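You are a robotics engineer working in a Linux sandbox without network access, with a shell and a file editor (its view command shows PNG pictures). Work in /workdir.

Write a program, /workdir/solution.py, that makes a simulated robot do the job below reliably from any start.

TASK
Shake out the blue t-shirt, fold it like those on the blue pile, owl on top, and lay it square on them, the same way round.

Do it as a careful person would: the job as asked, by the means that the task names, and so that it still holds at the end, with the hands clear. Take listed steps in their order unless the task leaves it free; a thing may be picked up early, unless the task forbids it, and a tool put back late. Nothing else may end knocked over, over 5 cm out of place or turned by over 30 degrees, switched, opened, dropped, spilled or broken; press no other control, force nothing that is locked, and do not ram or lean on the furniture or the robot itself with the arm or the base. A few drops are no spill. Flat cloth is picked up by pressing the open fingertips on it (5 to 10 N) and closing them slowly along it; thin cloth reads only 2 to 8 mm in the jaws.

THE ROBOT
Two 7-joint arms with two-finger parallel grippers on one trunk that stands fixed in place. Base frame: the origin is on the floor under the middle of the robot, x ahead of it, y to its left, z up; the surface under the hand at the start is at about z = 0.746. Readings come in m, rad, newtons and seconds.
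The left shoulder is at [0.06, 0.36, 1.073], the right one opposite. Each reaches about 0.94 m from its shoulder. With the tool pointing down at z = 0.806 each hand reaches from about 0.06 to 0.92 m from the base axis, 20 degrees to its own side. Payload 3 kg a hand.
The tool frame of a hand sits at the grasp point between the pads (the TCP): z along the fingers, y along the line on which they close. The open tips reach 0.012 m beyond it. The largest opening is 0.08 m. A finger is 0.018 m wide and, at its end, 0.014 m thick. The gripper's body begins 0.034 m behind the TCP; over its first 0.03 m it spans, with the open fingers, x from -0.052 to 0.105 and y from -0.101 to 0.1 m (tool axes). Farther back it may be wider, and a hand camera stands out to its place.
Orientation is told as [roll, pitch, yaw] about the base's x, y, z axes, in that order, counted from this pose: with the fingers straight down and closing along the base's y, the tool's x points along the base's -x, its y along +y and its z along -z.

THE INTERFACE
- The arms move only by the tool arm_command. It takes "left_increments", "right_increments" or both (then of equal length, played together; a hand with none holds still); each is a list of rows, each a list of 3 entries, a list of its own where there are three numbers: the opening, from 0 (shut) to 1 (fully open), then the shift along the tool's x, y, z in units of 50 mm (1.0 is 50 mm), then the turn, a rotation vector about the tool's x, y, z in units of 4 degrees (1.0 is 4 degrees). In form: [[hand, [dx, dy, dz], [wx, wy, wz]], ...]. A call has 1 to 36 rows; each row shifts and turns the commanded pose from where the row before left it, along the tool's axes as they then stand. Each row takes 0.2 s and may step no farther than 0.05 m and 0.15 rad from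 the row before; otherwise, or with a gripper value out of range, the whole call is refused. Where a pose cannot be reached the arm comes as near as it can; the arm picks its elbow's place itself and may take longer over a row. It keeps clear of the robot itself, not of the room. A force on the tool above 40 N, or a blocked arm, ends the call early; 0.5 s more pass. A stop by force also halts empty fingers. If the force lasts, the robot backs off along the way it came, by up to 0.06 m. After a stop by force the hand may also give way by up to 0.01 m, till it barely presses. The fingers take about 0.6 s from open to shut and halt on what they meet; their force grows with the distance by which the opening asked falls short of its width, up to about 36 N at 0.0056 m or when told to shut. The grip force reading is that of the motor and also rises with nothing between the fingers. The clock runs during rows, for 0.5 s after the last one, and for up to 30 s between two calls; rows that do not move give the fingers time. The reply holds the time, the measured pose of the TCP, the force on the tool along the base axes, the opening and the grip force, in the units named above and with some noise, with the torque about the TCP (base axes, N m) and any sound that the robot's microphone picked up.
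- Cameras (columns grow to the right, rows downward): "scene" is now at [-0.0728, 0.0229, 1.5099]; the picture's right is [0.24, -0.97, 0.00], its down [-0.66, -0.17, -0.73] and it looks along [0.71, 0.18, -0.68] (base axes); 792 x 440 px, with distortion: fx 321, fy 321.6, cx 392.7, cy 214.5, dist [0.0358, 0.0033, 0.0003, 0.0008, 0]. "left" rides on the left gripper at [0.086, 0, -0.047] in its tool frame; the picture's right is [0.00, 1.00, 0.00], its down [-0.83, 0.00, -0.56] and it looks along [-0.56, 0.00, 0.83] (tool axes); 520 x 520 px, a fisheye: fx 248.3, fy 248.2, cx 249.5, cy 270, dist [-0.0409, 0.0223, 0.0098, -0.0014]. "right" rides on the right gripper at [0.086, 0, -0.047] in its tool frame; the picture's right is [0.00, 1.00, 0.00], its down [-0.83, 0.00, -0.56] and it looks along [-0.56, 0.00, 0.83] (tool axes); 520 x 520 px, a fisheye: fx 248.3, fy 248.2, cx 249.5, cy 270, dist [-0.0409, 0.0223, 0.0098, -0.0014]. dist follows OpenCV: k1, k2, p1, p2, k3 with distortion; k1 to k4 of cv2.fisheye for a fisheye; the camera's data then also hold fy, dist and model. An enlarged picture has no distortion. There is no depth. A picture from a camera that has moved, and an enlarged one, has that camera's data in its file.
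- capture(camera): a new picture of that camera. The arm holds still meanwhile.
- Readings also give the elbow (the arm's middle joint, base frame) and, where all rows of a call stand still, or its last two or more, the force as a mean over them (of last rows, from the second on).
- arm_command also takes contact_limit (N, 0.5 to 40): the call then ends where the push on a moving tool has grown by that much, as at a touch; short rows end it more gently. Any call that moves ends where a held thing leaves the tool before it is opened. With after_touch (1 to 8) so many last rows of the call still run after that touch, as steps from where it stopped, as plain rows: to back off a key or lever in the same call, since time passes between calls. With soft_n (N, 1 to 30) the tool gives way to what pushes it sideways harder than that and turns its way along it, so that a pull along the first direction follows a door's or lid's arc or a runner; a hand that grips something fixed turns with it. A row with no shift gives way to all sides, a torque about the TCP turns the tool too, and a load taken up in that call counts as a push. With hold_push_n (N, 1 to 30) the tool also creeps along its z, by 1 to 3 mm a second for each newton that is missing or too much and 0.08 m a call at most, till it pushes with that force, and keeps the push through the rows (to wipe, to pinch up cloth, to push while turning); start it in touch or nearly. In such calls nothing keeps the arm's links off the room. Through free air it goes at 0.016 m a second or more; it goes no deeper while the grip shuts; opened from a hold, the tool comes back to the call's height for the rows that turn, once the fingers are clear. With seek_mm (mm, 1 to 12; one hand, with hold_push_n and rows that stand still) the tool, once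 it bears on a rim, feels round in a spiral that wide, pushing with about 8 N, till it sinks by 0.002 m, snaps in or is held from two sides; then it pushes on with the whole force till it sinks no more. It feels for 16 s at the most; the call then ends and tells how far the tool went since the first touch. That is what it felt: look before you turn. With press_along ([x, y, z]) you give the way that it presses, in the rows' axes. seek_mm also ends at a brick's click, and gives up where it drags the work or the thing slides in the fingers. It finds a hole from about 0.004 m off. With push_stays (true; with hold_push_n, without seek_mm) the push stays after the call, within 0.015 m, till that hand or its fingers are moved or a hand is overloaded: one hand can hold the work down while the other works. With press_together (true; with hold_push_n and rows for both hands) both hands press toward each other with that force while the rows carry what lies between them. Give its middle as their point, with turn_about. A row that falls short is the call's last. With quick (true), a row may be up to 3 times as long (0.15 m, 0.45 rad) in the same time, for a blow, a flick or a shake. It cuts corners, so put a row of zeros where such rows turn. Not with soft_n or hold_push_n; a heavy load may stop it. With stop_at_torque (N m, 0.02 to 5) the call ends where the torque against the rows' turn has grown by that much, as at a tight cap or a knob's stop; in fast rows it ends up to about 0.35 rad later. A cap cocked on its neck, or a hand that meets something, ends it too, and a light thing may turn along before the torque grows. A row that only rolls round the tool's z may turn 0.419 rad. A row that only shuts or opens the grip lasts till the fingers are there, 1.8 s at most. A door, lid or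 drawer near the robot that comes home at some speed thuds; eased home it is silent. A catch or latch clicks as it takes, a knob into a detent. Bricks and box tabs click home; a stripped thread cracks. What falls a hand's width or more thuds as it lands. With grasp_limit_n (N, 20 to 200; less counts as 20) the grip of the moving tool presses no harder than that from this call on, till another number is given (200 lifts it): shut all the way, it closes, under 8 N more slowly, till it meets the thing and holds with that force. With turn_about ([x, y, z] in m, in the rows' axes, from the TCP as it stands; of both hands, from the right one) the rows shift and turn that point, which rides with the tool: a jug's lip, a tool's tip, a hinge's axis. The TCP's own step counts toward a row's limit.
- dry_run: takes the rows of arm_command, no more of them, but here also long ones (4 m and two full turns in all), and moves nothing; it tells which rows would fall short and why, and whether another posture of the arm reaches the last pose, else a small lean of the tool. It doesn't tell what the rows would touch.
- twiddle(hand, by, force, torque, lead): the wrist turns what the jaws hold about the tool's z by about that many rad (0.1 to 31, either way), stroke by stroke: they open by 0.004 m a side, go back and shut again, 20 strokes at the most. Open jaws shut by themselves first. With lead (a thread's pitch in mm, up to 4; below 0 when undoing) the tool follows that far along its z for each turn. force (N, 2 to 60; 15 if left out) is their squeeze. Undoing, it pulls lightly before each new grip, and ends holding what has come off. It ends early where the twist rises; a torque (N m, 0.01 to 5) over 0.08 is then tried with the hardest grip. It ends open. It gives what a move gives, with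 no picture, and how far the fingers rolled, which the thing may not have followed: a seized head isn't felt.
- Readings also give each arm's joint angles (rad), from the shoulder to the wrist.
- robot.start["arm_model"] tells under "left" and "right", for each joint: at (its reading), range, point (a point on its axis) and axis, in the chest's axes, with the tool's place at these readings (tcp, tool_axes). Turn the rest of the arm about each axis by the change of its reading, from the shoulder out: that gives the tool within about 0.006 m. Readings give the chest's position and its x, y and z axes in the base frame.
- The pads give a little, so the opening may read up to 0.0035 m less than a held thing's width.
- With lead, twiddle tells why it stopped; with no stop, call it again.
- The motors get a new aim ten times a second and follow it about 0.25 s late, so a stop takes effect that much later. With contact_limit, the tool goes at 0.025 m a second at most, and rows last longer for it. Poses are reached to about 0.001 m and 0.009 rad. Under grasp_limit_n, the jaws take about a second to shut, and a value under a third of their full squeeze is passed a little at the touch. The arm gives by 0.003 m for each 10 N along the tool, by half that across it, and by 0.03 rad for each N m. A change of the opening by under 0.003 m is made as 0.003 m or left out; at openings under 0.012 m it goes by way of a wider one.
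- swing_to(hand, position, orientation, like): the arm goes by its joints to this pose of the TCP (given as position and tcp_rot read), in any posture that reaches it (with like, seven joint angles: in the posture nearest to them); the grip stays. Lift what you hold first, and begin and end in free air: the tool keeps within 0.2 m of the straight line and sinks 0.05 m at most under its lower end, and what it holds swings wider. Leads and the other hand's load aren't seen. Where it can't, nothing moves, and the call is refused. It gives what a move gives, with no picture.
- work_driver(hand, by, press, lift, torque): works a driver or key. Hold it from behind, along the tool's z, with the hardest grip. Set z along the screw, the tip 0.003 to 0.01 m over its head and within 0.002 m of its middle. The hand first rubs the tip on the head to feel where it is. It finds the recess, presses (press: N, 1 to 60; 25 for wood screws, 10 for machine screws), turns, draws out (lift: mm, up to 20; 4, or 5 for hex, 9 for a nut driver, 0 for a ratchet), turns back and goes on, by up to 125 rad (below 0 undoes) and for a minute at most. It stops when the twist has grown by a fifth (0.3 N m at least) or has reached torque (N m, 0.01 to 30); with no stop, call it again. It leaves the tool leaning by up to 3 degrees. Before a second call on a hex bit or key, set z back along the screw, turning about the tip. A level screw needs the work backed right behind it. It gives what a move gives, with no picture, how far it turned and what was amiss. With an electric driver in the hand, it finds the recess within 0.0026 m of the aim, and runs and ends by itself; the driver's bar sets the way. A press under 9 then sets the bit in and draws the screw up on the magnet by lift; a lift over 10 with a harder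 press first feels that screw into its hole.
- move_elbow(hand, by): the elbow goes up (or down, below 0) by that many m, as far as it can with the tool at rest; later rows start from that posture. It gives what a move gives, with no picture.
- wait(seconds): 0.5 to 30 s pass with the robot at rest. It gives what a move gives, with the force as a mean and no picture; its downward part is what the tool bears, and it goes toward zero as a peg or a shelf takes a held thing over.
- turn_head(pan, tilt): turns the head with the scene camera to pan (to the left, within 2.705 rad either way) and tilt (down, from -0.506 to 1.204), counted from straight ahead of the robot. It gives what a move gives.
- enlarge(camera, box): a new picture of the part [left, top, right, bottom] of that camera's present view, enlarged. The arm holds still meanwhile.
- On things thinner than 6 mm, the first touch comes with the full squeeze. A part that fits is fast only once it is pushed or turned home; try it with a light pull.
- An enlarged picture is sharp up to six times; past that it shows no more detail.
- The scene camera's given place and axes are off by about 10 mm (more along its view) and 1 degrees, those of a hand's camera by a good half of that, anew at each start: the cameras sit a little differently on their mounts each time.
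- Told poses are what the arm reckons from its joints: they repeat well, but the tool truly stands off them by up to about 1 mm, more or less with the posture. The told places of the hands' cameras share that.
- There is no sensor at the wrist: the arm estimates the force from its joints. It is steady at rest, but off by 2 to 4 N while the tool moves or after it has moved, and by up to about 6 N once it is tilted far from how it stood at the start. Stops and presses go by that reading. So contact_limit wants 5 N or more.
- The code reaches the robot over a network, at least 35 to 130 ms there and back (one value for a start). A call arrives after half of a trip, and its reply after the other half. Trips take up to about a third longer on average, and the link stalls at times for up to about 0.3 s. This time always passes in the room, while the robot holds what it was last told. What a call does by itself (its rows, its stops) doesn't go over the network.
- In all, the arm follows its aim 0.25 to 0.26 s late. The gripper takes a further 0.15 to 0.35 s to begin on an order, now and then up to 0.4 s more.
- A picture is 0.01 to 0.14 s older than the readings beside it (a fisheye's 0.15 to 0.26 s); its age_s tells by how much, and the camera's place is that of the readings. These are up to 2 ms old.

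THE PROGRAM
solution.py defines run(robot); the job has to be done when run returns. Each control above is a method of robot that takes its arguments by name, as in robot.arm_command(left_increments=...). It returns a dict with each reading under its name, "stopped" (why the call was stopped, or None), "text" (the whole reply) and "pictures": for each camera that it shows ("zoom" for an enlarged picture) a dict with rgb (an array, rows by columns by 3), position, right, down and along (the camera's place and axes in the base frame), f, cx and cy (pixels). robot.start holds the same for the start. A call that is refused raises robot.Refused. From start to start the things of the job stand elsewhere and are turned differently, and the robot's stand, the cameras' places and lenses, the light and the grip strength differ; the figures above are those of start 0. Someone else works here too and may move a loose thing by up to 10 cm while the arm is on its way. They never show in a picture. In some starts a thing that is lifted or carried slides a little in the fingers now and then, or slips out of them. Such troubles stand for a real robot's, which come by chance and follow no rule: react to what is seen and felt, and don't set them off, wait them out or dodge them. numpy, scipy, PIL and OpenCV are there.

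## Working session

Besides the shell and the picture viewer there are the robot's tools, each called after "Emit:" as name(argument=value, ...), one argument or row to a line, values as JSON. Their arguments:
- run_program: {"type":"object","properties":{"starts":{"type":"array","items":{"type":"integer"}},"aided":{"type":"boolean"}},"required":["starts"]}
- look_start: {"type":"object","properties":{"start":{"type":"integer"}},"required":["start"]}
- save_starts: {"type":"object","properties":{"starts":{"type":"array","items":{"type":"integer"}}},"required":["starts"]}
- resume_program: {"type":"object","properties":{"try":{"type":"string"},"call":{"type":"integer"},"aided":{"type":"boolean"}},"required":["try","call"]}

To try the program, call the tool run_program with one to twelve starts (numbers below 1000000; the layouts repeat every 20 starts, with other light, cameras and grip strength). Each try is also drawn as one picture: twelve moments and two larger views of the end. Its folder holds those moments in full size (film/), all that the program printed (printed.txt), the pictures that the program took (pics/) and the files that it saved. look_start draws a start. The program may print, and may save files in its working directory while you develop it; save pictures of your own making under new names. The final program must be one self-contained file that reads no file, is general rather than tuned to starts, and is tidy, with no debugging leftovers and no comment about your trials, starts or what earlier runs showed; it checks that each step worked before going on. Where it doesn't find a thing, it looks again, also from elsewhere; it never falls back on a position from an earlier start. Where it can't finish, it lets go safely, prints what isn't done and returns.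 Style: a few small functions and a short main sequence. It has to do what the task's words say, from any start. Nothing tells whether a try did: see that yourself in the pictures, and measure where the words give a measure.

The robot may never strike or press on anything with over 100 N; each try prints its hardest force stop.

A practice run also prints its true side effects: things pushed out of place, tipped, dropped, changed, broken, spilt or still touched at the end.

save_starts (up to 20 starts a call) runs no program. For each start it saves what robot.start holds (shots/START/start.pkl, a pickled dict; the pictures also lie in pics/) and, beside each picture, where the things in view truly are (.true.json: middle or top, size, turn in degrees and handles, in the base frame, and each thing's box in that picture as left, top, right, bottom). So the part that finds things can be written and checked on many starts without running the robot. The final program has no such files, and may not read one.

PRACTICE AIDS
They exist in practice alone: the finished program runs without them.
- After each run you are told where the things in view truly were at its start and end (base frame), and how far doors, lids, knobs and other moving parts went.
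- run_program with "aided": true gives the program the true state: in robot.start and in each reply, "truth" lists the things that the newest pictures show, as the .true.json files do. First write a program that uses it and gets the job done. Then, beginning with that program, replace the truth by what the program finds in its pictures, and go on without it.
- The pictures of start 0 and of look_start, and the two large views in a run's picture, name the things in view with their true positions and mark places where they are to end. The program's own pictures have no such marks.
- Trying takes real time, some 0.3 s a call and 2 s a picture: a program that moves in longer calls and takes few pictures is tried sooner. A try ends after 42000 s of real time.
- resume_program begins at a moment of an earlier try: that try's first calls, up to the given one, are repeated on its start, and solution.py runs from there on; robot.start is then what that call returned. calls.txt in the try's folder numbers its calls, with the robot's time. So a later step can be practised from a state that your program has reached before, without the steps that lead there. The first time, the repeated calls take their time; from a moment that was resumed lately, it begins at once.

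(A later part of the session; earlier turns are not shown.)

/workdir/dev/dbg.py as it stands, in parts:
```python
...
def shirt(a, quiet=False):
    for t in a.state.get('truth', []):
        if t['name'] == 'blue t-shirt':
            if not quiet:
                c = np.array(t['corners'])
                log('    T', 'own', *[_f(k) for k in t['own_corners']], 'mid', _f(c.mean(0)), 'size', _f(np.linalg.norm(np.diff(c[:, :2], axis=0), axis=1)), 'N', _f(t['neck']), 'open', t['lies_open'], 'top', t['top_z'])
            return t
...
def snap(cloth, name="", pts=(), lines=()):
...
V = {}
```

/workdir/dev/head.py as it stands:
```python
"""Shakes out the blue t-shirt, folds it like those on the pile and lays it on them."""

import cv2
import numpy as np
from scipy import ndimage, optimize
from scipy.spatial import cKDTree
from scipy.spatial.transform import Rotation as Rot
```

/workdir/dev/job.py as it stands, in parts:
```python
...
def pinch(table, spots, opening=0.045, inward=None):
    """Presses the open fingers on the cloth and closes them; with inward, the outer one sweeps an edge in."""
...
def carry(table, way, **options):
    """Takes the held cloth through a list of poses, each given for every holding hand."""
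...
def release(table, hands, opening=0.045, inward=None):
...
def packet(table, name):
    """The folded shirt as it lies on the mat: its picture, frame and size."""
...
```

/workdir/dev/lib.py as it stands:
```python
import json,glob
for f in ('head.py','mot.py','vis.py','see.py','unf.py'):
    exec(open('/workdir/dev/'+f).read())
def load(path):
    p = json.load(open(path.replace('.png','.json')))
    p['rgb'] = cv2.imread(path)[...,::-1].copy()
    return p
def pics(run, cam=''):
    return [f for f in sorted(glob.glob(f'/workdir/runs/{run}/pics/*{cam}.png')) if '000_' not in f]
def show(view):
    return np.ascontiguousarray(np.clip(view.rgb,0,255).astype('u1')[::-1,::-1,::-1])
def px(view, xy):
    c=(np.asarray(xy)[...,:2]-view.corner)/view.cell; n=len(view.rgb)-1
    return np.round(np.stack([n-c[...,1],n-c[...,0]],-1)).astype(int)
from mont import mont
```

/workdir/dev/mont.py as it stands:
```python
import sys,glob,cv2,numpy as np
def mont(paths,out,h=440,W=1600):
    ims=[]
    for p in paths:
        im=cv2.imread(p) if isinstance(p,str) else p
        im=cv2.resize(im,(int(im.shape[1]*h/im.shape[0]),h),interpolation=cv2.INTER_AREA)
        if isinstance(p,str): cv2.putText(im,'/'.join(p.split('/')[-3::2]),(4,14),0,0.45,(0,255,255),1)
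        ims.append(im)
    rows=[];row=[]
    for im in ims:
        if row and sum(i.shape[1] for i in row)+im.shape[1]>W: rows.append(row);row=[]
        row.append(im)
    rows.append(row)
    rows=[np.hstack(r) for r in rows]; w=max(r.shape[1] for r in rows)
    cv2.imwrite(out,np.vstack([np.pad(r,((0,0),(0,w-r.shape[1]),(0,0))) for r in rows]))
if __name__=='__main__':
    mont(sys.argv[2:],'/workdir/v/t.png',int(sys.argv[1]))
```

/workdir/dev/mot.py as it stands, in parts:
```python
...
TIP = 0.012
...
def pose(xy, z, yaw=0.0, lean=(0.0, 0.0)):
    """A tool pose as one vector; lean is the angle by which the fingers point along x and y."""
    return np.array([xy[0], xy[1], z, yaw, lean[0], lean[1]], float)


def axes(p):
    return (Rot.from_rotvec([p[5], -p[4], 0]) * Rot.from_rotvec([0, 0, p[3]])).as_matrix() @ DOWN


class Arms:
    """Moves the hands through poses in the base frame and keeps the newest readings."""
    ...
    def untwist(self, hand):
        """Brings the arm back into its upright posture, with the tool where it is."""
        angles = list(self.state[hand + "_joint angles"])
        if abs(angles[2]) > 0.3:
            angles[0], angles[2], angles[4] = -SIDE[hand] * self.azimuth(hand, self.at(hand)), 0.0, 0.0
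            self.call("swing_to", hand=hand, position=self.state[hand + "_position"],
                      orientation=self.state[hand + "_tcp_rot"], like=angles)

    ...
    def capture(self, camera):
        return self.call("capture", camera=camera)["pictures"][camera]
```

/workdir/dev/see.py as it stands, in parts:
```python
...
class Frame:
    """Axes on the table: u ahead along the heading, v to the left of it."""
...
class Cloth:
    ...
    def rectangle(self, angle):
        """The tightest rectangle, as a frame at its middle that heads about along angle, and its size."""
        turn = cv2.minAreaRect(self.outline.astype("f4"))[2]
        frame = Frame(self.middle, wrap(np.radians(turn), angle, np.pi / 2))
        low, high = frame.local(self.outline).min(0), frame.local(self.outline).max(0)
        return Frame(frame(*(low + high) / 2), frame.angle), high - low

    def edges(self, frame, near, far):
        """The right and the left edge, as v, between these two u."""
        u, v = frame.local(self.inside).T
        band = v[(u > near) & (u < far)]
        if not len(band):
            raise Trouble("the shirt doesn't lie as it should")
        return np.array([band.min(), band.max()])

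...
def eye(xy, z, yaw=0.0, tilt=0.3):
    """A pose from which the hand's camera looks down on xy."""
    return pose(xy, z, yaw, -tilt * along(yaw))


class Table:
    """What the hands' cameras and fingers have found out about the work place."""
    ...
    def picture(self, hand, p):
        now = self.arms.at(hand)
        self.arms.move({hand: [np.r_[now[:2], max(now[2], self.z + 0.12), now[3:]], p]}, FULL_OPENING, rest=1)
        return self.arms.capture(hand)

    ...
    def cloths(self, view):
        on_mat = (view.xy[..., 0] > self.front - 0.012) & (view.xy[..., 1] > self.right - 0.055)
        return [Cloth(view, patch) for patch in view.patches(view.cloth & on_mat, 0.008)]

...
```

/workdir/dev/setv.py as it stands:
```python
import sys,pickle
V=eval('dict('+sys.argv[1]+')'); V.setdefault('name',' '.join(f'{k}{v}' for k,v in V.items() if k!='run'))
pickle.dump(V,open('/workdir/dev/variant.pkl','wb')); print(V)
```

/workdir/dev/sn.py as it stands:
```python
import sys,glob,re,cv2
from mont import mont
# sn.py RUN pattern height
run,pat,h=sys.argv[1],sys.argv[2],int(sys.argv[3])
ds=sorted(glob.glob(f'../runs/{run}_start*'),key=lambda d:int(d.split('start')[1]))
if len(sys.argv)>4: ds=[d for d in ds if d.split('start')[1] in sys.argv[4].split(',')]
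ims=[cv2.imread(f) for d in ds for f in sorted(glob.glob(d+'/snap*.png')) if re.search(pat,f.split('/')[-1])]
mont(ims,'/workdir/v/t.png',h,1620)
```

Emit:
run_program(
  starts=[72,73,74,75,76,77,78,79,80,81,82,83],
  aided=true,
)

```text
start 72: the program ran to its end; ended at 115 s after 58 calls; force stops 0; side effects: none; picture: runs/021_start72/film.png
truly, at the start (base frame, m): blue t-shirt middle [0.713, -0.16, 0.774], its own corners (two of the hem, then the upper outer ends) [[0.643, -0.196, 0.743], [0.705, -0.159, 0.743], [0.798, -0.23, 0.743], [0.632, -0.112, 0.743]], the middle of its top edge [0.799, -0.147, 0.747], 20% lying open; purple album page middle [0.524, -0.455, 0.756], turned -90.0 degrees; blue album page middle [0.612, -0.455, 0.756], turned -90.0 degrees; yellow album page middle [0.7, -0.455, 0.756], turned -90.0 degrees; spacer strip middle [0.662, -0.55, 0.755], turned -90.0 degrees
truly, at the end (base frame, m): blue t-shirt middle [0.54, 0.0, 0.747], its own corners (two of the hem, then the upper outer ends) [[0.763, 0.156, 0.752], [0.767, -0.148, 0.754], [0.457, -0.194, 0.753], [0.433, 0.167, 0.743]], the middle of its top edge [0.341, -0.006, 0.744], 93% lying open; purple album page middle [0.524, -0.455, 0.756], turned -90.0 degrees; album back cover middle [0.552, -0.65, 0.767], turned -90.0 degrees; blue album page middle [0.612, -0.455, 0.756], turned -90.0 degrees; spacer strip middle [0.662, -0.6, 0.755], turned -90.0 degrees; spacer strip middle [0.662, -0.55, 0.755], turned -90.0 degrees; spacer strip middle [0.662, -0.65, 0.755], turned -90.0 degrees; yellow album page middle [0.7, -0.455, 0.756], turned -90.0 degrees

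start 73: the program ran to its end; ended at 121 s after 59 calls; force stops 0; side effects: none; picture: runs/021_start73/film.png
truly, at the start (base frame, m): blue t-shirt middle [0.682, 0.049, 0.774], its own corners (two of the hem, then the upper outer ends) [[0.604, 0.032, 0.743], [0.674, 0.051, 0.743], [0.745, -0.041, 0.743], [0.616, 0.116, 0.743]], the middle of its top edge [0.768, 0.039, 0.747], 20% lying open; purple album page middle [0.524, -0.255, 0.756], turned -90.0 degrees; blue album page middle [0.612, -0.255, 0.756], turned -90.0 degrees; yellow album page middle [0.7, -0.255, 0.756], turned -90.0 degrees; spacer strip middle [0.662, -0.35, 0.755], turned -90.0 degrees; spacer strip middle [0.662, -0.4, 0.755], turned -90.0 degrees; album back cover middle [0.552, -0.45, 0.767], turned -90.0 degrees; spacer strip middle [0.662, -0.45, 0.755], turned -90.0 degrees
truly, at the end (base frame, m): blue t-shirt middle [0.54, 0.104, 0.747], its own corners (two of the hem, then the upper outer ends) [[0.759, 0.265, 0.747], [0.759, -0.035, 0.755], [0.45, -0.062, 0.748], [0.459, 0.274, 0.751]], the middle of its top edge [0.342, 0.099, 0.744], 92% lying open; purple album page middle [0.524, -0.255, 0.756], turned -90.0 degrees; album back cover middle [0.552, -0.45, 0.767], turned -90.0 degrees; blue album page middle [0.612, -0.255, 0.756], turned -90.0 degrees; spacer strip middle [0.662, -0.35, 0.755], turned -90.0 degrees; spacer strip middle [0.662, -0.4, 0.755], turned -90.0 degrees; spacer strip middle [0.662, -0.45, 0.755], turned -90.0 degrees; yellow album page middle [0.7, -0.255, 0.756], turned -90.0 degrees

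start 74: the program ran to its end; ended at 121 s after 61 calls; force stops 0; side effects: none; picture: runs/021_start74/film.png
truly, at the start (base frame, m): blue t-shirt middle [0.669, 0.001, 0.774], its own corners (two of the hem, then the upper outer ends) [[0.592, 0.022, 0.743], [0.664, 0.006, 0.743], [0.684, -0.108, 0.743], [0.642, 0.091, 0.743]], the middle of its top edge [0.741, -0.048, 0.747], 21% lying open; blue album page middle [0.612, -0.305, 0.756], turned -90.0 degrees; purple album page middle [0.524, -0.305, 0.756], turned -90.0 degrees; yellow album page middle [0.7, -0.305, 0.756], turned -90.0 degrees; spacer strip middle [0.662, -0.4, 0.755], turned -90.0 degrees; spacer strip middle [0.662, -0.45, 0.755], turned -90.0 degrees; spacer strip middle [0.662, -0.5, 0.755], turned -90.0 degrees; album back cover middle [0.552, -0.5, 0.767], turned -90.0 degrees; album leaflet middle [0.913, -0.5, 0.873], turned -90.0 degrees; yellow napkin middle [0.662, 0.583, 0.766], its own corners [[0.688, 0.68, 0.768], [0.655, 0.578, 0.742], [0.716, 0.484, 0.742], [0.728, 0.649, 0.742]], 29% lying open
truly, at the end (base frame, m): blue t-shirt middle [0.545, 0.06, 0.747], its own corners (two of the hem, then the upper outer ends) [[0.759, 0.219, 0.744], [0.764, -0.08, 0.744], [0.452, -0.091, 0.743], [0.453, 0.23, 0.75]], the middle of its top edge [0.347, 0.049, 0.744], 94% lying open; purple album page middle [0.524, -0.305, 0.756], turned -90.0 degrees; album back cover middle [0.552, -0.5, 0.767], turned -90.0 degrees; blue album page middle [0.612, -0.305, 0.756], turned -90.0 degrees; spacer strip middle [0.662, -0.4, 0.755], turned -90.0 degrees; spacer strip middle [0.662, -0.45, 0.755], turned -90.0 degrees; spacer strip middle [0.662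, -0.5, 0.755], turned -90.0 degrees; yellow album page middle [0.7, -0.305, 0.756], turned -90.0 degrees

start 75: the program ran to its end; ended at 122 s after 62 calls; force stops 0; side effects: none; picture: runs/021_start75/film.png
truly, at the start (base frame, m): blue t-shirt middle [0.706, -0.018, 0.774], its own corners (two of the hem, then the upper outer ends) [[0.627, -0.007, 0.743], [0.7, -0.013, 0.743], [0.735, -0.125, 0.743], [0.667, 0.068, 0.743]], the middle of its top edge [0.784, -0.057, 0.747], 21% lying open; purple album page middle [0.574, -0.305, 0.756], turned -90.0 degrees; blue album page middle [0.662, -0.305, 0.756], turned -90.0 degrees; spacer strip middle [0.712, -0.4, 0.755], turned -90.0 degrees; yellow album page middle [0.75, -0.305, 0.756], turned -90.0 degrees; album back cover middle [0.602, -0.5, 0.767], turned -90.0 degrees; spacer strip middle [0.712, -0.45, 0.755], turned -90.0 degrees; spacer strip middle [0.712, -0.5, 0.755], turned -90.0 degrees
truly, at the end (base frame, m): blue t-shirt middle [0.555, 0.072, 0.747], its own corners (two of the hem, then the upper outer ends) [[0.772, 0.231, 0.747], [0.776, -0.084, 0.748], [0.482, -0.121, 0.75], [0.461, 0.249, 0.743]], the middle of its top edge [0.357, 0.065, 0.744], 94% lying open; purple album page middle [0.574, -0.305, 0.756], turned -90.0 degrees; album back cover middle [0.602, -0.5, 0.767], turned -90.0 degrees; blue album page middle [0.662, -0.305, 0.756], turned -90.0 degrees; spacer strip middle [0.712, -0.4, 0.755], turned -90.0 degrees; spacer strip middle [0.712, -0.45, 0.755], turned -90.0 degrees; spacer strip middle [0.712, -0.5, 0.755], turned -90.0 degrees; yellow album page middle [0.75, -0.305, 0.756], turned -90.0 degrees

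start 76: the program ran to its end; ended at 138 s after 67 calls; force stops 0; side effects: none; picture: runs/021_start76/film.png
truly, at the start (base frame, m): blue t-shirt middle [0.736, 0.172, 0.774], its own corners (two of the hem, then the upper outer ends) [[0.659, 0.193, 0.743], [0.731, 0.178, 0.743], [0.751, 0.063, 0.743], [0.709, 0.262, 0.743]], the middle of its top edge [0.808, 0.123, 0.747], 20% lying open; blue album page middle [0.612, -0.155, 0.756], turned -90.0 degrees; purple album page middle [0.524, -0.155, 0.756], turned -90.0 degrees; yellow album page middle [0.7, -0.155, 0.756], turned -90.0 degrees; spacer strip middle [0.662, -0.25, 0.755], turned -90.0 degrees; spacer strip middle [0.662, -0.3, 0.755], turned -90.0 degrees; album back cover middle [0.552, -0.35, 0.767], turned -90.0 degrees; spacer strip middle [0.662, -0.35, 0.755], turned -90.0 degrees; album leaflet middle [0.913, -0.35, 0.873], turned -90.0 degrees
truly, at the end (base frame, m): blue t-shirt middle [0.536, 0.179, 0.747], its own corners (two of the hem, then the upper outer ends) [[0.781, 0.289, 0.75], [0.723, -0.014, 0.746], [0.417, 0.058, 0.75], [0.472, 0.356, 0.752]], the middle of its top edge [0.342, 0.209, 0.744], 91% lying open; album back cover middle [0.552, -0.35, 0.767], turned -90.0 degrees; purple album page middle [0.524, -0.155, 0.756], turned -90.0 degrees; spacer strip middle [0.662, -0.35, 0.755], turned -90.0 degrees; spacer strip middle [0.662, -0.3, 0.755], turned -90.0 degrees; spacer strip middle [0.662, -0.25, 0.755], turned -90.0 degrees; blue album page middle [0.612, -0.155, 0.756], turned -90.0 degrees; yellow album page middle [0.7, -0.155, 0.756], turned -90.0 degrees

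start 77: the program ran to its end; ended at 141 s after 66 calls; force stops 0; side effects: none; picture: runs/021_start77/film.png
truly, at the start (base frame, m): blue t-shirt middle [0.756, 0.151, 0.774], its own corners (two of the hem, then the upper outer ends) [[0.68, 0.175, 0.743], [0.751, 0.157, 0.743], [0.767, 0.041, 0.743], [0.732, 0.242, 0.743]], the middle of its top edge [0.826, 0.1, 0.747], 21% lying open; purple album page middle [0.574, -0.155, 0.756], turned -90.0 degrees; blue album page middle [0.662, -0.155, 0.756], turned -90.0 degrees; spacer strip middle [0.712, -0.25, 0.755], turned -90.0 degrees; spacer strip middle [0.712, -0.3, 0.755], turned -90.0 degrees; yellow album page middle [0.75, -0.155, 0.756], turned -90.0 degrees; album back cover middle [0.602, -0.35, 0.767], turned -90.0 degrees; spacer strip middle [0.712, -0.35, 0.755], turned -90.0 degrees
truly, at the end (base frame, m): blue t-shirt middle [0.555, 0.191, 0.747], its own corners (two of the hem, then the upper outer ends) [[0.805, 0.299, 0.744], [0.747, 0.004, 0.754], [0.403, 0.05, 0.754], [0.484, 0.354, 0.752]], the middle of its top edge [0.36, 0.225, 0.744], 92% lying open; album back cover middle [0.602, -0.35, 0.767], turned -90.0 degrees; purple album page middle [0.574, -0.155, 0.756], turned -90.0 degrees; spacer strip middle [0.712, -0.35, 0.755], turned -90.0 degrees; spacer strip middle [0.712, -0.3, 0.755], turned -90.0 degrees; spacer strip middle [0.712, -0.25, 0.755], turned -90.0 degrees; blue album page middle [0.662, -0.155, 0.756], turned -90.0 degrees

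start 78: the program ran to its end; ended at 121 s after 56 calls; force stops 0; side effects: none; picture: runs/021_start78/film.png
truly, at the start (base frame, m): blue t-shirt middle [0.718, 0.1, 0.774], its own corners (two of the hem, then the upper outer ends) [[0.639, 0.103, 0.743], [0.711, 0.104, 0.743], [0.758, -0.003, 0.743], [0.67, 0.182, 0.743]], the middle of its top edge [0.799, 0.07, 0.747], 21% lying open; blue album page middle [0.612, -0.205, 0.756], turned -90.0 degrees; spacer strip middle [0.662, -0.3, 0.755], turned -90.0 degrees; yellow album page middle [0.7, -0.205, 0.756], turned -90.0 degrees; spacer strip middle [0.662, -0.35, 0.755], turned -90.0 degrees; purple album page middle [0.524, -0.205, 0.756], turned -90.0 degrees; spacer strip middle [0.662, -0.4, 0.755], turned -90.0 degrees; album back cover middle [0.552, -0.4, 0.767], turned -90.0 degrees; album leaflet middle [0.913, -0.4, 0.873], turned -90.0 degrees
truly, at the end (base frame, m): blue t-shirt middle [0.561, 0.133, 0.748], its own corners (two of the hem, then the upper outer ends) [[0.768, 0.28, 0.745], [0.753, -0.028, 0.752], [0.483, -0.023, 0.75], [0.502, 0.296, 0.751]], the middle of its top edge [0.363, 0.139, 0.744], 87% lying open; album back cover middle [0.552, -0.4, 0.767], turned -90.0 degrees; purple album page middle [0.524, -0.205, 0.756], turned -90.0 degrees; blue album page middle [0.612, -0.205, 0.756], turned -90.0 degrees; spacer strip middle [0.662, -0.35, 0.755], turned -90.0 degrees; spacer strip middle [0.662, -0.4, 0.755], turned -90.0 degrees; spacer strip middle [0.662, -0.3, 0.755], turned -90.0 degrees; yellow album page middle [0.7, -0.205, 0.756], turned -90.0 degrees

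start 79: the program ran to its end; ended at 130 s after 60 calls; force stops 0; side effects: none; picture: runs/021_start79/film.png
truly, at the start (base frame, m): blue t-shirt middle [0.665, 0.108, 0.774], its own corners (two of the hem, then the upper outer ends) [[0.588, 0.128, 0.743], [0.659, 0.113, 0.743], [0.681, -0.001, 0.743], [0.637, 0.198, 0.743]], the middle of its top edge [0.737, 0.06, 0.747], 21% lying open; yellow album page middle [0.7, -0.205, 0.756], turned -90.0 degrees; blue album page middle [0.612, -0.205, 0.756], turned -90.0 degrees; purple album page middle [0.524, -0.205, 0.756], turned -90.0 degrees; spacer strip middle [0.662, -0.3, 0.755], turned -90.0 degrees; spacer strip middle [0.662, -0.35, 0.755], turned -90.0 degrees; spacer strip middle [0.662, -0.4, 0.755], turned -90.0 degrees; album back cover middle [0.552, -0.4, 0.767], turned -90.0 degrees; album leaflet middle [0.913, -0.4, 0.873], turned -90.0 degrees
truly, at the end (base frame, m): blue t-shirt middle [0.539, 0.146, 0.747], its own corners (two of the hem, then the upper outer ends) [[0.767, 0.282, 0.744], [0.737, -0.02, 0.744], [0.443, -0.059, 0.753], [0.471, 0.366, 0.753]], the middle of its top edge [0.342, 0.158, 0.744], 93% lying open; album back cover middle [0.552, -0.4, 0.767], turned -90.0 degrees; purple album page middle [0.524, -0.205, 0.756], turned -90.0 degrees; blue album page middle [0.612, -0.205, 0.756], turned -90.0 degrees; spacer strip middle [0.662, -0.35, 0.755], turned -90.0 degrees; spacer strip middle [0.662, -0.3, 0.755], turned -90.0 degrees; spacer strip middle [0.662, -0.4, 0.755], turned -90.0 degrees; yellow album page middle [0.7, -0.205, 0.756], turned -90.0 degrees

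start 80: the program ran to its end; ended at 132 s after 66 calls; force stops 0; side effects: none; picture: runs/021_start80/film.png
truly, at the start (base frame, m): blue t-shirt middle [0.692, 0.244, 0.774], its own corners (two of the hem, then the upper outer ends) [[0.616, 0.222, 0.743], [0.684, 0.246, 0.743], [0.762, 0.159, 0.743], [0.621, 0.307, 0.743]], the middle of its top edge [0.779, 0.241, 0.747], 20% lying open; purple album page middle [0.524, -0.055, 0.756], turned -90.0 degrees; blue album page middle [0.612, -0.055, 0.756], turned -90.0 degrees; spacer strip middle [0.662, -0.15, 0.755], turned -90.0 degrees; album back cover middle [0.552, -0.25, 0.767], turned -90.0 degrees; yellow album page middle [0.7, -0.055, 0.756], turned -90.0 degrees; spacer strip middle [0.662, -0.2, 0.755], turned -90.0 degrees; spacer strip middle [0.662, -0.25, 0.755], turned -90.0 degrees
truly, at the end (base frame, m): blue t-shirt middle [0.536, 0.281, 0.747], its own corners (two of the hem, then the upper outer ends) [[0.779, 0.4, 0.747], [0.726, 0.094, 0.752], [0.408, 0.092, 0.755], [0.473, 0.48, 0.752]], the middle of its top edge [0.342, 0.316, 0.744], 94% lying open; album back cover middle [0.552, -0.25, 0.767], turned -90.0 degrees; spacer strip middle [0.662, -0.25, 0.755], turned -90.0 degrees; spacer strip middle [0.662, -0.2, 0.755], turned -90.0 degrees; purple album page middle [0.524, -0.055, 0.756], turned -90.0 degrees; spacer strip middle [0.662, -0.15, 0.755], turned -90.0 degrees

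start 81: the program ran to its end; ended at 161 s after 77 calls; force stops 0; side effects: none; picture: runs/021_start81/film.png
truly, at the start (base frame, m): blue t-shirt middle [0.709, 0.25, 0.774], its own corners (two of the hem, then the upper outer ends) [[0.632, 0.228, 0.743], [0.701, 0.252, 0.743], [0.779, 0.164, 0.743], [0.638, 0.313, 0.743]], the middle of its top edge [0.796, 0.246, 0.747], 20% lying open; purple album page middle [0.524, -0.055, 0.756], turned -90.0 degrees; blue album page middle [0.612, -0.055, 0.756], turned -90.0 degrees; yellow album page middle [0.7, -0.055, 0.756], turned -90.0 degrees; spacer strip middle [0.662, -0.15, 0.755], turned -90.0 degrees; album back cover middle [0.552, -0.25, 0.767], turned -90.0 degrees; spacer strip middle [0.662, -0.2, 0.755], turned -90.0 degrees; spacer strip middle [0.662, -0.25, 0.755], turned -90.0 degrees
truly, at the end (base frame, m): blue t-shirt middle [0.541, 0.273, 0.747], its own corners (two of the hem, then the upper outer ends) [[0.781, 0.395, 0.745], [0.715, 0.094, 0.744], [0.433, 0.078, 0.748], [0.481, 0.458, 0.748]], the middle of its top edge [0.345, 0.301, 0.744], 93% lying open; album back cover middle [0.552, -0.25, 0.767], turned -90.0 degrees; spacer strip middle [0.662, -0.25, 0.755], turned -90.0 degrees; spacer strip middle [0.662, -0.2, 0.755], turned -90.0 degrees; purple album page middle [0.524, -0.055, 0.756], turned -90.0 degrees; spacer strip middle [0.662, -0.15, 0.755], turned -90.0 degrees

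start 82: the program ran to its end; ended at 140 s after 68 calls; force stops 0; side effects: none; picture: runs/021_start82/film.png
truly, at the start (base frame, m): blue t-shirt middle [0.707, 0.176, 0.774], its own corners (two of the hem, then the upper outer ends) [[0.632, 0.15, 0.743], [0.7, 0.178, 0.743], [0.782, 0.095, 0.743], [0.633, 0.235, 0.743]], the middle of its top edge [0.794, 0.177, 0.747], 21% lying open; blue album page middle [0.612, -0.155, 0.756], turned -90.0 degrees; purple album page middle [0.524, -0.155, 0.756], turned -90.0 degrees; yellow album page middle [0.7, -0.155, 0.756], turned -90.0 degrees; spacer strip middle [0.662, -0.25, 0.755], turned -90.0 degrees; spacer strip middle [0.662, -0.3, 0.755], turned -90.0 degrees; spacer strip middle [0.662, -0.35, 0.755], turned -90.0 degrees; album back cover middle [0.552, -0.35, 0.767], turned -90.0 degrees; album leaflet middle [0.913, -0.35, 0.873], turned -90.0 degrees
truly, at the end (base frame, m): blue t-shirt middle [0.538, 0.171, 0.747], its own corners (two of the hem, then the upper outer ends) [[0.778, 0.294, 0.745], [0.729, -0.014, 0.744], [0.426, 0.008, 0.747], [0.468, 0.343, 0.748]], the middle of its top edge [0.343, 0.2, 0.744], 93% lying open; album back cover middle [0.552, -0.35, 0.767], turned -90.0 degrees; purple album page middle [0.524, -0.155, 0.756], turned -90.0 degrees; spacer strip middle [0.662, -0.35, 0.755], turned -90.0 degrees; spacer strip middle [0.662, -0.3, 0.755], turned -90.0 degrees; spacer strip middle [0.662, -0.25, 0.755], turned -90.0 degrees; blue album page middle [0.612, -0.155, 0.756], turned -90.0 degrees; yellow album page middle [0.7, -0.155, 0.756], turned -90.0 degrees

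start 83: the program ran to its end; ended at 113 s after 59 calls; force stops 0; side effects: none; picture: runs/021_start83/film.png
truly, at the start (base frame, m): blue t-shirt middle [0.691, -0.021, 0.774], its own corners (two of the hem, then the upper outer ends) [[0.613, -0.037, 0.743], [0.683, -0.018, 0.743], [0.754, -0.111, 0.743], [0.625, 0.047, 0.743]], the middle of its top edge [0.777, -0.031, 0.747], 20% lying open; purple album page middle [0.574, -0.305, 0.756], turned -90.0 degrees; blue album page middle [0.662, -0.305, 0.756], turned -90.0 degrees; yellow album page middle [0.75, -0.305, 0.756], turned -90.0 degrees; spacer strip middle [0.712, -0.4, 0.755], turned -90.0 degrees; album back cover middle [0.602, -0.5, 0.767], turned -90.0 degrees; spacer strip middle [0.712, -0.45, 0.755], turned -90.0 degrees; spacer strip middle [0.712, -0.5, 0.755], turned -90.0 degrees
truly, at the end (base frame, m): blue t-shirt middle [0.553, 0.056, 0.747], its own corners (two of the hem, then the upper outer ends) [[0.776, 0.221, 0.746], [0.777, -0.096, 0.747], [0.459, -0.129, 0.746], [0.463, 0.205, 0.754]], the middle of its top edge [0.356, 0.05, 0.745], 92% lying open; purple album page middle [0.574, -0.305, 0.756], turned -90.0 degrees; album back cover middle [0.602, -0.5, 0.767], turned -90.0 degrees; blue album page middle [0.662, -0.305, 0.756], turned -90.0 degrees; spacer strip middle [0.712, -0.4, 0.755], turned -90.0 degrees; spacer strip middle [0.712, -0.45, 0.755], turned -90.0 degrees; spacer strip middle [0.712, -0.5, 0.755], turned -90.0 degrees; yellow album page middle [0.75, -0.305, 0.756], turned -90.0 degrees
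```

```bash
cd /workdir/dev; python3 sn.py 021 'flat' 400
```

```text
(no output)
```

View /workdir/v/t.png

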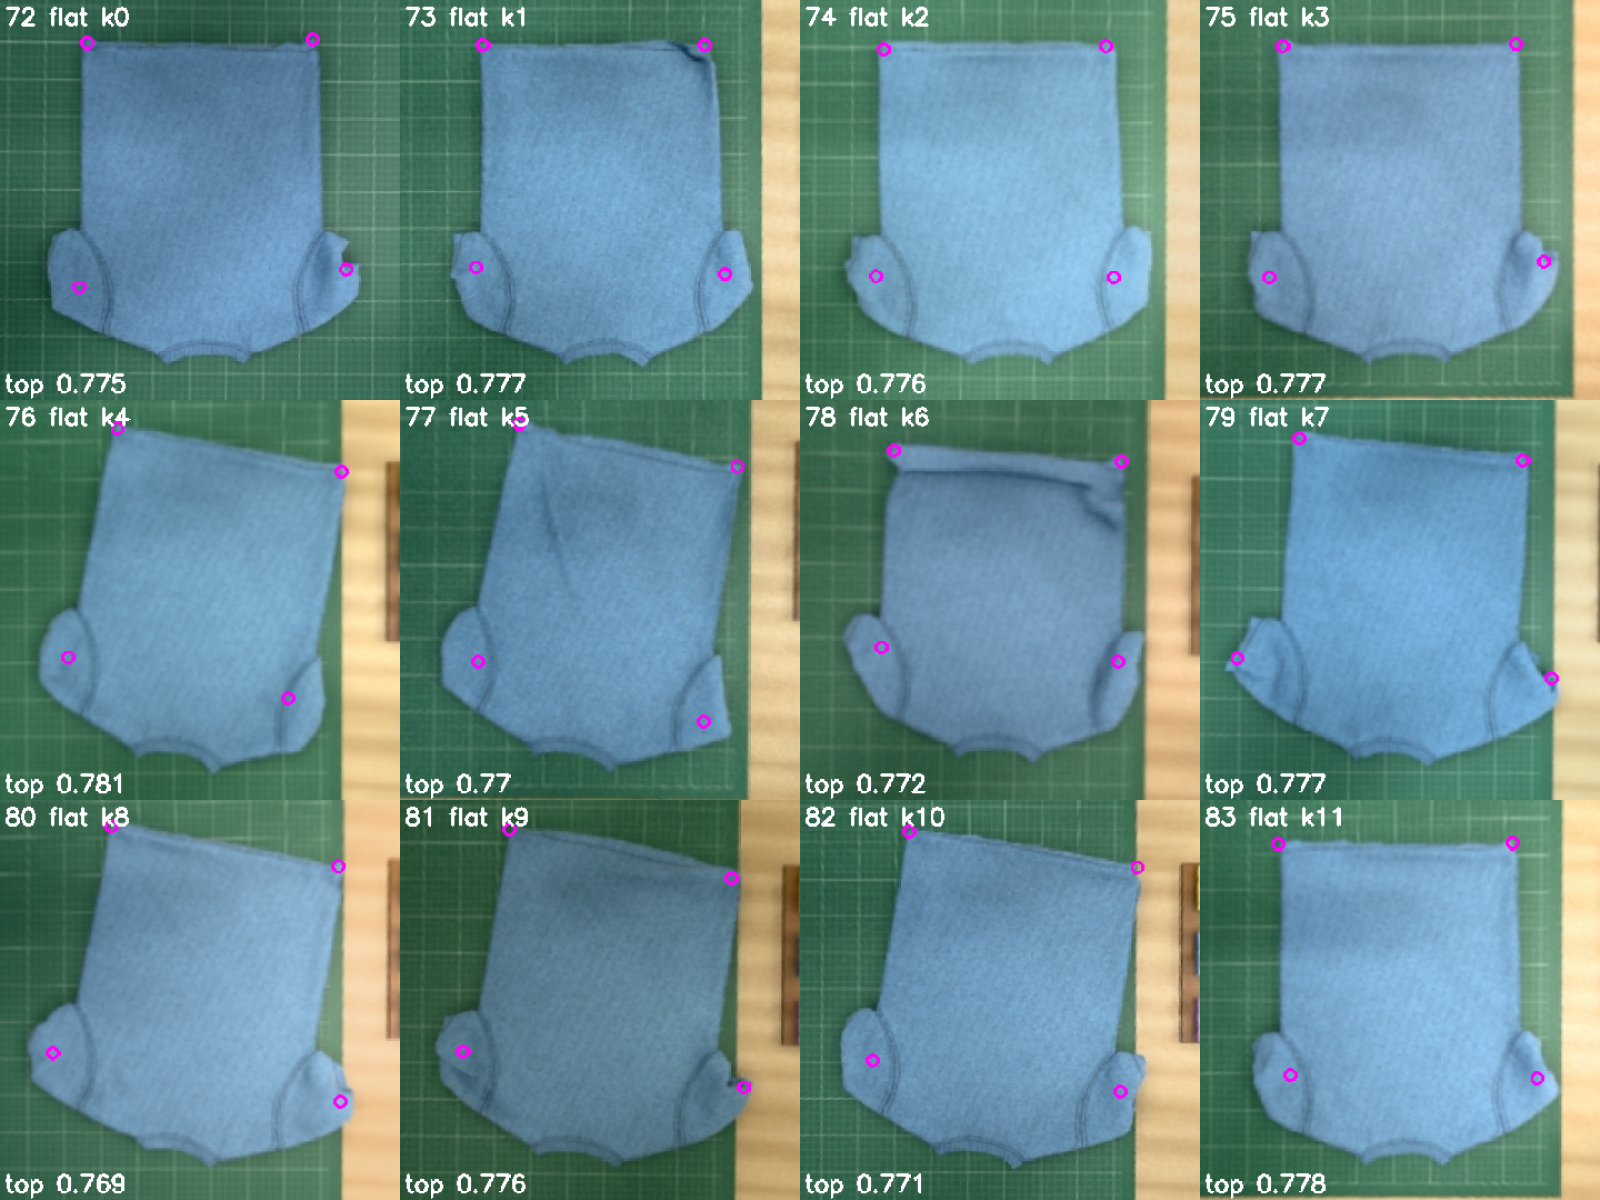

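```bash
cd /workdir/dev; python3 - <<'EOF'
from lib import *
ims=[]
for s in (72,79,81):
    for f in pics(f'021_start{s}','scene'):
        ims.append(cv2.imread(f)[:,200:640])
mont(ims,'/workdir/v/t.png',400,1620)
EOF
grep -E "^grab|MISS" ../runs/021_start81/log.txt
```

```text
grab [4.1]
grab [3.0]
grab [3.2, 3.0]
grab [2.8, 3.7]
```

View /workdir/v/t.png

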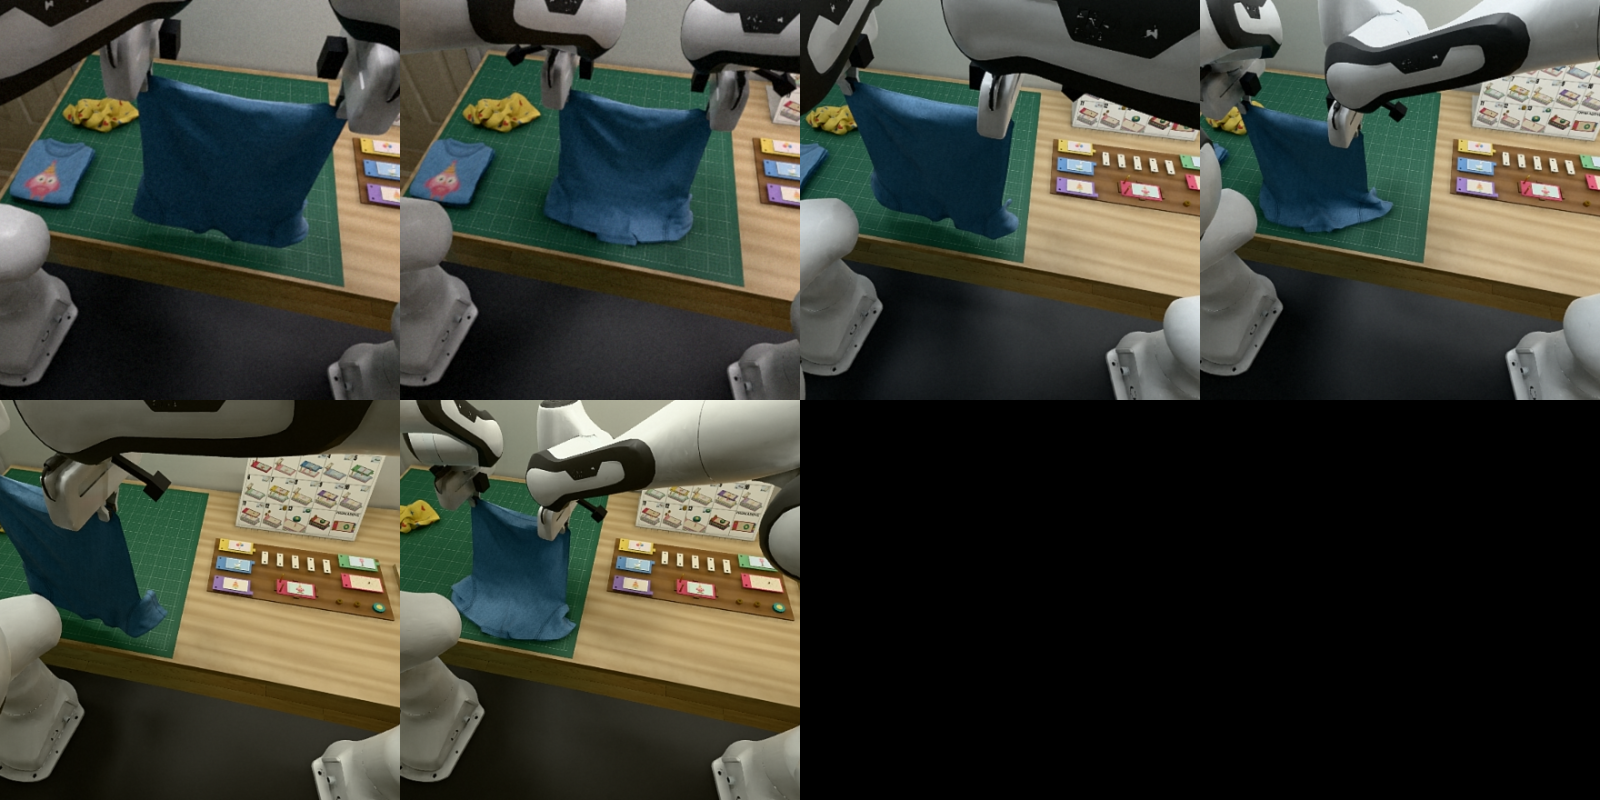

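```bash
cd /workdir/dev
cat > res.py <<'EOF'

def restore(robot):
    V.update(_pickle.load(open("/workdir/dev/variant.pkl", "rb")))
    table = Table.__new__(Table)
    table.__dict__.update(_pickle.load(open(f"/workdir/runs/{V['run']}/state.pkl", "rb")))
    table.arms, table.pile, table.misses = Arms(robot), Frame(table.pile, 0), 0
    table.near = np.array(shirt(table.arms, True)["centre"][:2])
    return table
EOF
cat > x22.py <<'EOF'

def run(robot):
    table = restore(robot)
    arms = table.arms
    top = table.z + 0.042
    view = table.view("left", eye(table.pile.origin + [0.05, 0], top + 0.28), table.pile.origin, 0.2, top - 0.008)
    old = max(table.cloths(view), key=lambda c: c.area)
    pile, pile_size = old.rectangle(0)
    cloth, frame, size = packet(table, "dragged")
    arms.untwist("left")
    if V.get("look"):
        table.picture("left", pose(frame(0, size[1] / 2 + 0.05), table.z + 0.075, -np.pi / 2 + frame.angle, (0, 0.0)) + [0, 0, 0, np.pi, 0, 0] * np.array(1))
    u, g, tilt = V["u"], V["g"], V["tilt"]
    inner = cloth.edges(frame, u - 0.015, u + 0.015)[1] - V["D"]

    def hand(on, v, z, lean=-tilt):
        return {"left": pose(on(u, v), z + TIP, on.angle, lean * on.axes[1])}

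    pinch(table, hand(frame, inner + g / 2 + 0.01 * tilt, table.z + 0.006), g, -frame.axes[1])
    side = -pile_size[1] / 2
    carry(table, [hand(frame, inner + 0.01, table.z + 0.04)], step=0.025)
    arms.capture("left")
    carry(table, [hand(pile, side - 0.13, table.z + 0.04)], step=0.025)
    arms.capture("left")
    carry(table, [hand(pile, side - 0.02, top + V["h"])], step=0.025)
    arms.capture("left"); arms.capture("scene")
    carry(table, [hand(pile, -0.02, top + V["h"]), hand(pile, inner + 0.018, top + 0.012, 0)], step=0.025)
    release(table, ["left"], g, -pile.axes[1])
    view = table.view("left", eye(pile.origin + [0.05, 0], top + 0.28), pile.origin, 0.27, top + 0.015)
    snap(max(table.cloths(view), key=lambda c: c.area), f"end {V['name']}", [], [pile(np.array([-1, -1, 1, 1, -1]) * pile_size[0] / 2, np.array([-1, 1, 1, -1, -1]) * side)])
EOF
cat > rv.py <<'EOF'
import sys,glob
from lib import *
ims=[]
for r in sys.argv[1:]:
    run=glob.glob(f'../runs/{r}_start*')[0].split('/')[-1]
    ims+=[cv2.imread(f)[:440,100:540] if 'scene' in f else cv2.imread(f) for f in pics(run)[2:-1]]+[cv2.imread(f) for f in sorted(glob.glob(f'../runs/{run}/snap*end*.png'))]
mont(ims,'/workdir/v/t.png',320 if len(ims)%5==0 else 400,1620)
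EOF
./build.sh head.py mot.py vis.py see.py unf.py fold.py dbg.py job.py res.py x22.py; python3 setv.py 'run="020_start62",u=-0.012,g=0.055,tilt=0.15,D=0.04,h=0.09,look=1'
```

```text
built
{'run': '020_start62', 'u': -0.012, 'g': 0.055, 'tilt': 0.15, 'D': 0.04, 'h': 0.09, 'look': 1, 'name': 'u-0.012 g0.055 tilt0.15 D0.04 h0.09 look1'}
```

Emit:
resume_program(
  try="020_start62",
  call=113,
  aided=true,
)

```text
start 62: the program ran to its end; ended at 293 s after 24 calls; force stops 0; side effects: none; picture: runs/022_start62/film.png
truly, at the start (base frame, m): blue t-shirt middle [0.707, 0.176, 0.774], its own corners (two of the hem, then the upper outer ends) [[0.632, 0.15, 0.743], [0.7, 0.178, 0.743], [0.782, 0.095, 0.743], [0.633, 0.235, 0.743]], the middle of its top edge [0.794, 0.177, 0.747], 21% lying open; blue album page middle [0.612, -0.155, 0.756], turned -90.0 degrees; yellow album page middle [0.7, -0.155, 0.756], turned -90.0 degrees; purple album page middle [0.524, -0.155, 0.756], turned -90.0 degrees; spacer strip middle [0.662, -0.25, 0.755], turned -90.0 degrees; spacer strip middle [0.662, -0.3, 0.755], turned -90.0 degrees; spacer strip middle [0.662, -0.35, 0.755], turned -90.0 degrees; album back cover middle [0.552, -0.35, 0.767], turned -90.0 degrees; album leaflet middle [0.913, -0.35, 0.873], turned -90.0 degrees
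truly, at the end (base frame, m): blue t-shirt middle [0.4, 0.723, 0.785], its own corners (two of the hem, then the upper outer ends) [[0.498, 0.659, 0.757], [0.418, 0.659, 0.757], [0.377, 0.602, 0.763], [0.409, 0.852, 0.787]], the middle of its top edge [0.488, 0.767, 0.785], 32% lying open; folded blue t-shirt middle [0.418, 0.778, 0.773], turned -90.0 degrees; folded blue t-shirt middle [0.428, 0.78, 0.752], turned -93.0 degrees; album back cover middle [0.552, -0.35, 0.767], turned -90.0 degrees; yellow napkin middle [0.662, 0.734, 0.766], its own corners [[0.687, 0.83, 0.768], [0.654, 0.729, 0.742], [0.716, 0.634, 0.742], [0.728, 0.8, 0.742]], 29% lying open; purple album page middle [0.524, -0.155, 0.756], turned -90.0 degrees; spacer strip middle [0.662, -0.35, 0.755], turned -90.0 degrees; spacer strip middle [0.662, -0.3, 0.755], turned -90.0 degrees; spacer strip middle [0.662, -0.25, 0.755], turned -90.0 degrees; blue album page middle [0.612, -0.155, 0.756], turned -90.0 degrees; yellow album page middle [0.7, -0.155, 0.756], turned -90.0 degrees
```

```bash
cd /workdir/dev; python3 rv.py 022; grep -E "T own|grab" ../runs/022_start62/log.txt | cut -c1-200
```

```text
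    T own 0.489,0.137,0.759 0.434,0.119,0.758 0.411,0.038,0.760 0.395,0.196,0.754 mid 0.400,0.119,0.756 size 0.178,0.201,0.172 N 0.505,0.130,0.747 open 0.25 top 0.778
    T own 0.489,0.137,0.759 0.434,0.119,0.758 0.411,0.038,0.760 0.395,0.196,0.754 mid 0.400,0.119,0.756 size 0.178,0.201,0.172 N 0.505,0.130,0.747 open 0.25 top 0.778
    T own 0.489,0.137,0.759 0.434,0.119,0.758 0.411,0.038,0.760 0.395,0.196,0.754 mid 0.400,0.119,0.756 size 0.178,0.201,0.172 N 0.505,0.130,0.747 open 0.25 top 0.778
grab [8.1]
    T own 0.488,0.141,0.761 0.434,0.120,0.758 0.411,0.040,0.761 0.396,0.178,0.777 mid 0.397,0.123,0.757 size 0.177,0.202,0.179 N 0.503,0.134,0.748 open 0.25 top 0.806
    T own 0.510,0.443,0.749 0.430,0.405,0.755 0.377,0.343,0.763 0.415,0.551,0.784 mid 0.398,0.454,0.762 size 0.154,0.259,0.151 N 0.514,0.498,0.747 open 0.31 top 0.812
    T own 0.520,0.593,0.744 0.430,0.564,0.755 0.374,0.505,0.764 0.414,0.661,0.874 mid 0.415,0.582,0.777 size 0.149,0.171,0.161 N 0.488,0.652,0.792 open 0.24 top 0.903
    T own 0.520,0.593,0.744 0.430,0.564,0.755 0.374,0.506,0.764 0.414,0.661,0.874 mid 0.415,0.583,0.777 size 0.149,0.171,0.161 N 0.490,0.654,0.792 open 0.24 top 0.903
    T own 0.498,0.659,0.757 0.418,0.659,0.757 0.377,0.602,0.763 0.409,0.852,0.787 mid 0.411,0.689,0.777 size 0.134,0.164,0.212 N 0.488,0.767,0.785 open 0.32 top 0.824
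```

View /workdir/v/t.png

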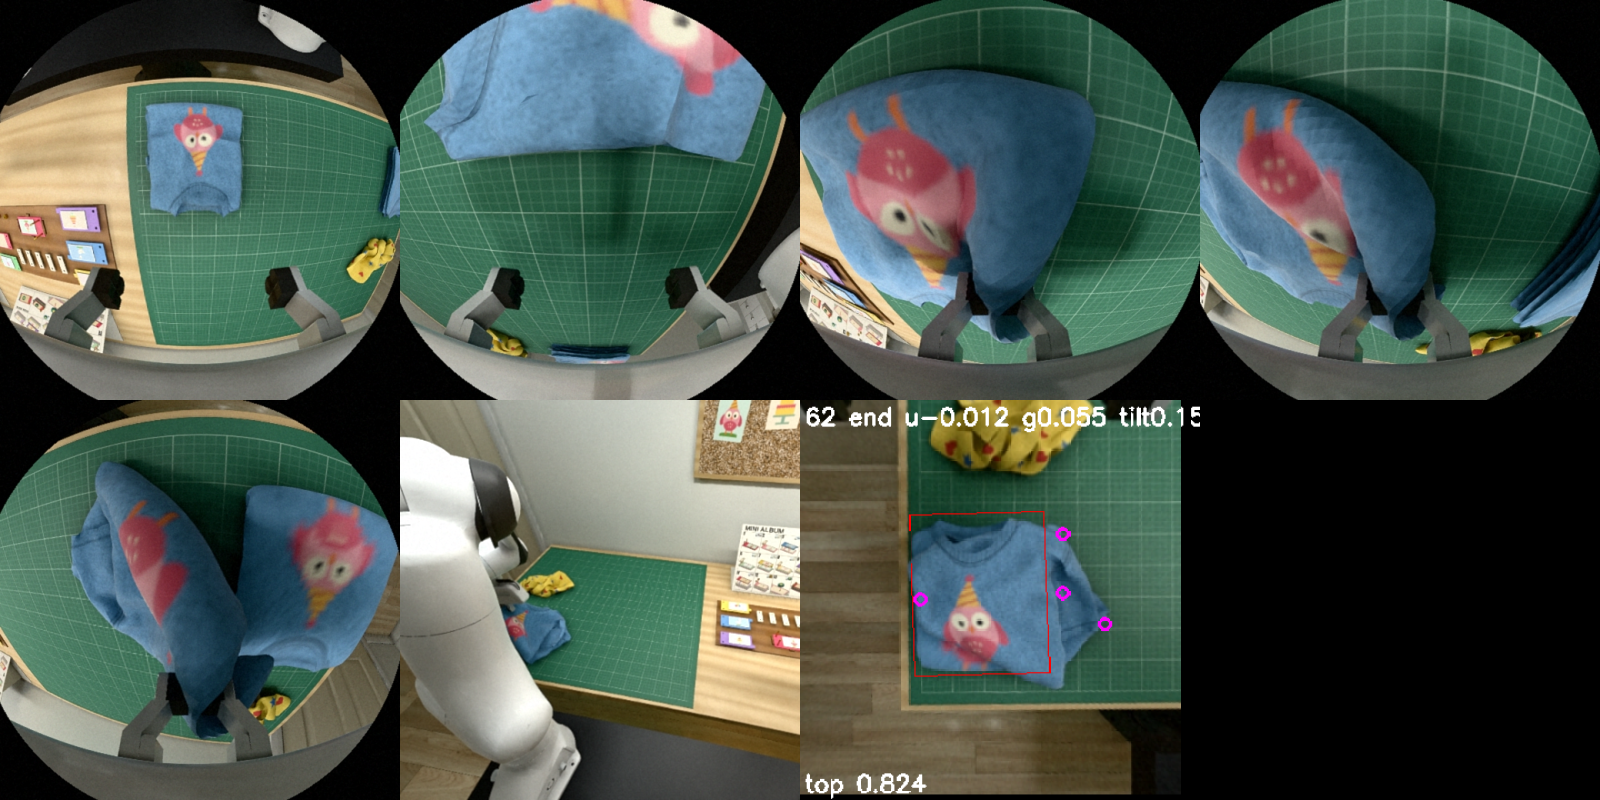

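```bash
cd /workdir/dev; python3 setv.py 'run="020_start62",u=-0.012,g=0.068,tilt=0.12,D=0.052,h=0.09'; sed -i 's/    arms.capture("left")$/    pass/; s/    arms.capture("left"); arms.capture("scene")/    arms.capture("left")/' x22.py; ./build.sh head.py mot.py vis.py see.py unf.py fold.py dbg.py job.py res.py x22.py
```

```text
{'run': '020_start62', 'u': -0.012, 'g': 0.068, 'tilt': 0.12, 'D': 0.052, 'h': 0.09, 'name': 'u-0.012 g0.068 tilt0.12 D0.052 h0.09'}
built
```

Emit:
resume_program(
  try="020_start62",
  call=113,
  aided=true,
)

```text
start 62: the program ran to its end; ended at 283 s after 19 calls; force stops 0; side effects: none; picture: runs/023_start62/film.png
truly, at the start (base frame, m): blue t-shirt middle [0.707, 0.176, 0.774], its own corners (two of the hem, then the upper outer ends) [[0.632, 0.15, 0.743], [0.7, 0.178, 0.743], [0.782, 0.095, 0.743], [0.633, 0.235, 0.743]], the middle of its top edge [0.794, 0.177, 0.747], 21% lying open; blue album page middle [0.612, -0.155, 0.756], turned -90.0 degrees; yellow album page middle [0.7, -0.155, 0.756], turned -90.0 degrees; purple album page middle [0.524, -0.155, 0.756], turned -90.0 degrees; spacer strip middle [0.662, -0.25, 0.755], turned -90.0 degrees; spacer strip middle [0.662, -0.3, 0.755], turned -90.0 degrees; spacer strip middle [0.662, -0.35, 0.755], turned -90.0 degrees; album back cover middle [0.552, -0.35, 0.767], turned -90.0 degrees; album leaflet middle [0.913, -0.35, 0.873], turned -90.0 degrees
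truly, at the end (base frame, m): blue t-shirt middle [0.406, 0.768, 0.798], its own corners (two of the hem, then the upper outer ends) [[0.498, 0.79, 0.805], [0.454, 0.761, 0.797], [0.426, 0.682, 0.804], [0.408, 0.846, 0.8]], the middle of its top edge [0.519, 0.787, 0.799], 26% lying open; folded blue t-shirt middle [0.418, 0.777, 0.773], turned -89.0 degrees; folded blue t-shirt middle [0.428, 0.781, 0.752], turned -91.0 degrees; album back cover middle [0.552, -0.35, 0.767], turned -90.0 degrees; yellow napkin middle [0.662, 0.734, 0.766], its own corners [[0.687, 0.83, 0.768], [0.654, 0.729, 0.742], [0.716, 0.634, 0.742], [0.728, 0.8, 0.742]], 29% lying open; purple album page middle [0.524, -0.155, 0.756], turned -90.0 degrees; spacer strip middle [0.662, -0.35, 0.755], turned -90.0 degrees; spacer strip middle [0.662, -0.3, 0.755], turned -90.0 degrees; spacer strip middle [0.662, -0.25, 0.755], turned -90.0 degrees; blue album page middle [0.612, -0.155, 0.756], turned -90.0 degrees; yellow album page middle [0.7, -0.155, 0.756], turned -90.0 degrees
```

```bash
cd /workdir/dev; python3 setv.py 'run="020_start62",u=-0.012,g=0.055,tilt=0.06,D=0.04,h=0.09'
```

```text
{'run': '020_start62', 'u': -0.012, 'g': 0.055, 'tilt': 0.06, 'D': 0.04, 'h': 0.09, 'name': 'u-0.012 g0.055 tilt0.06 D0.04 h0.09'}
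```

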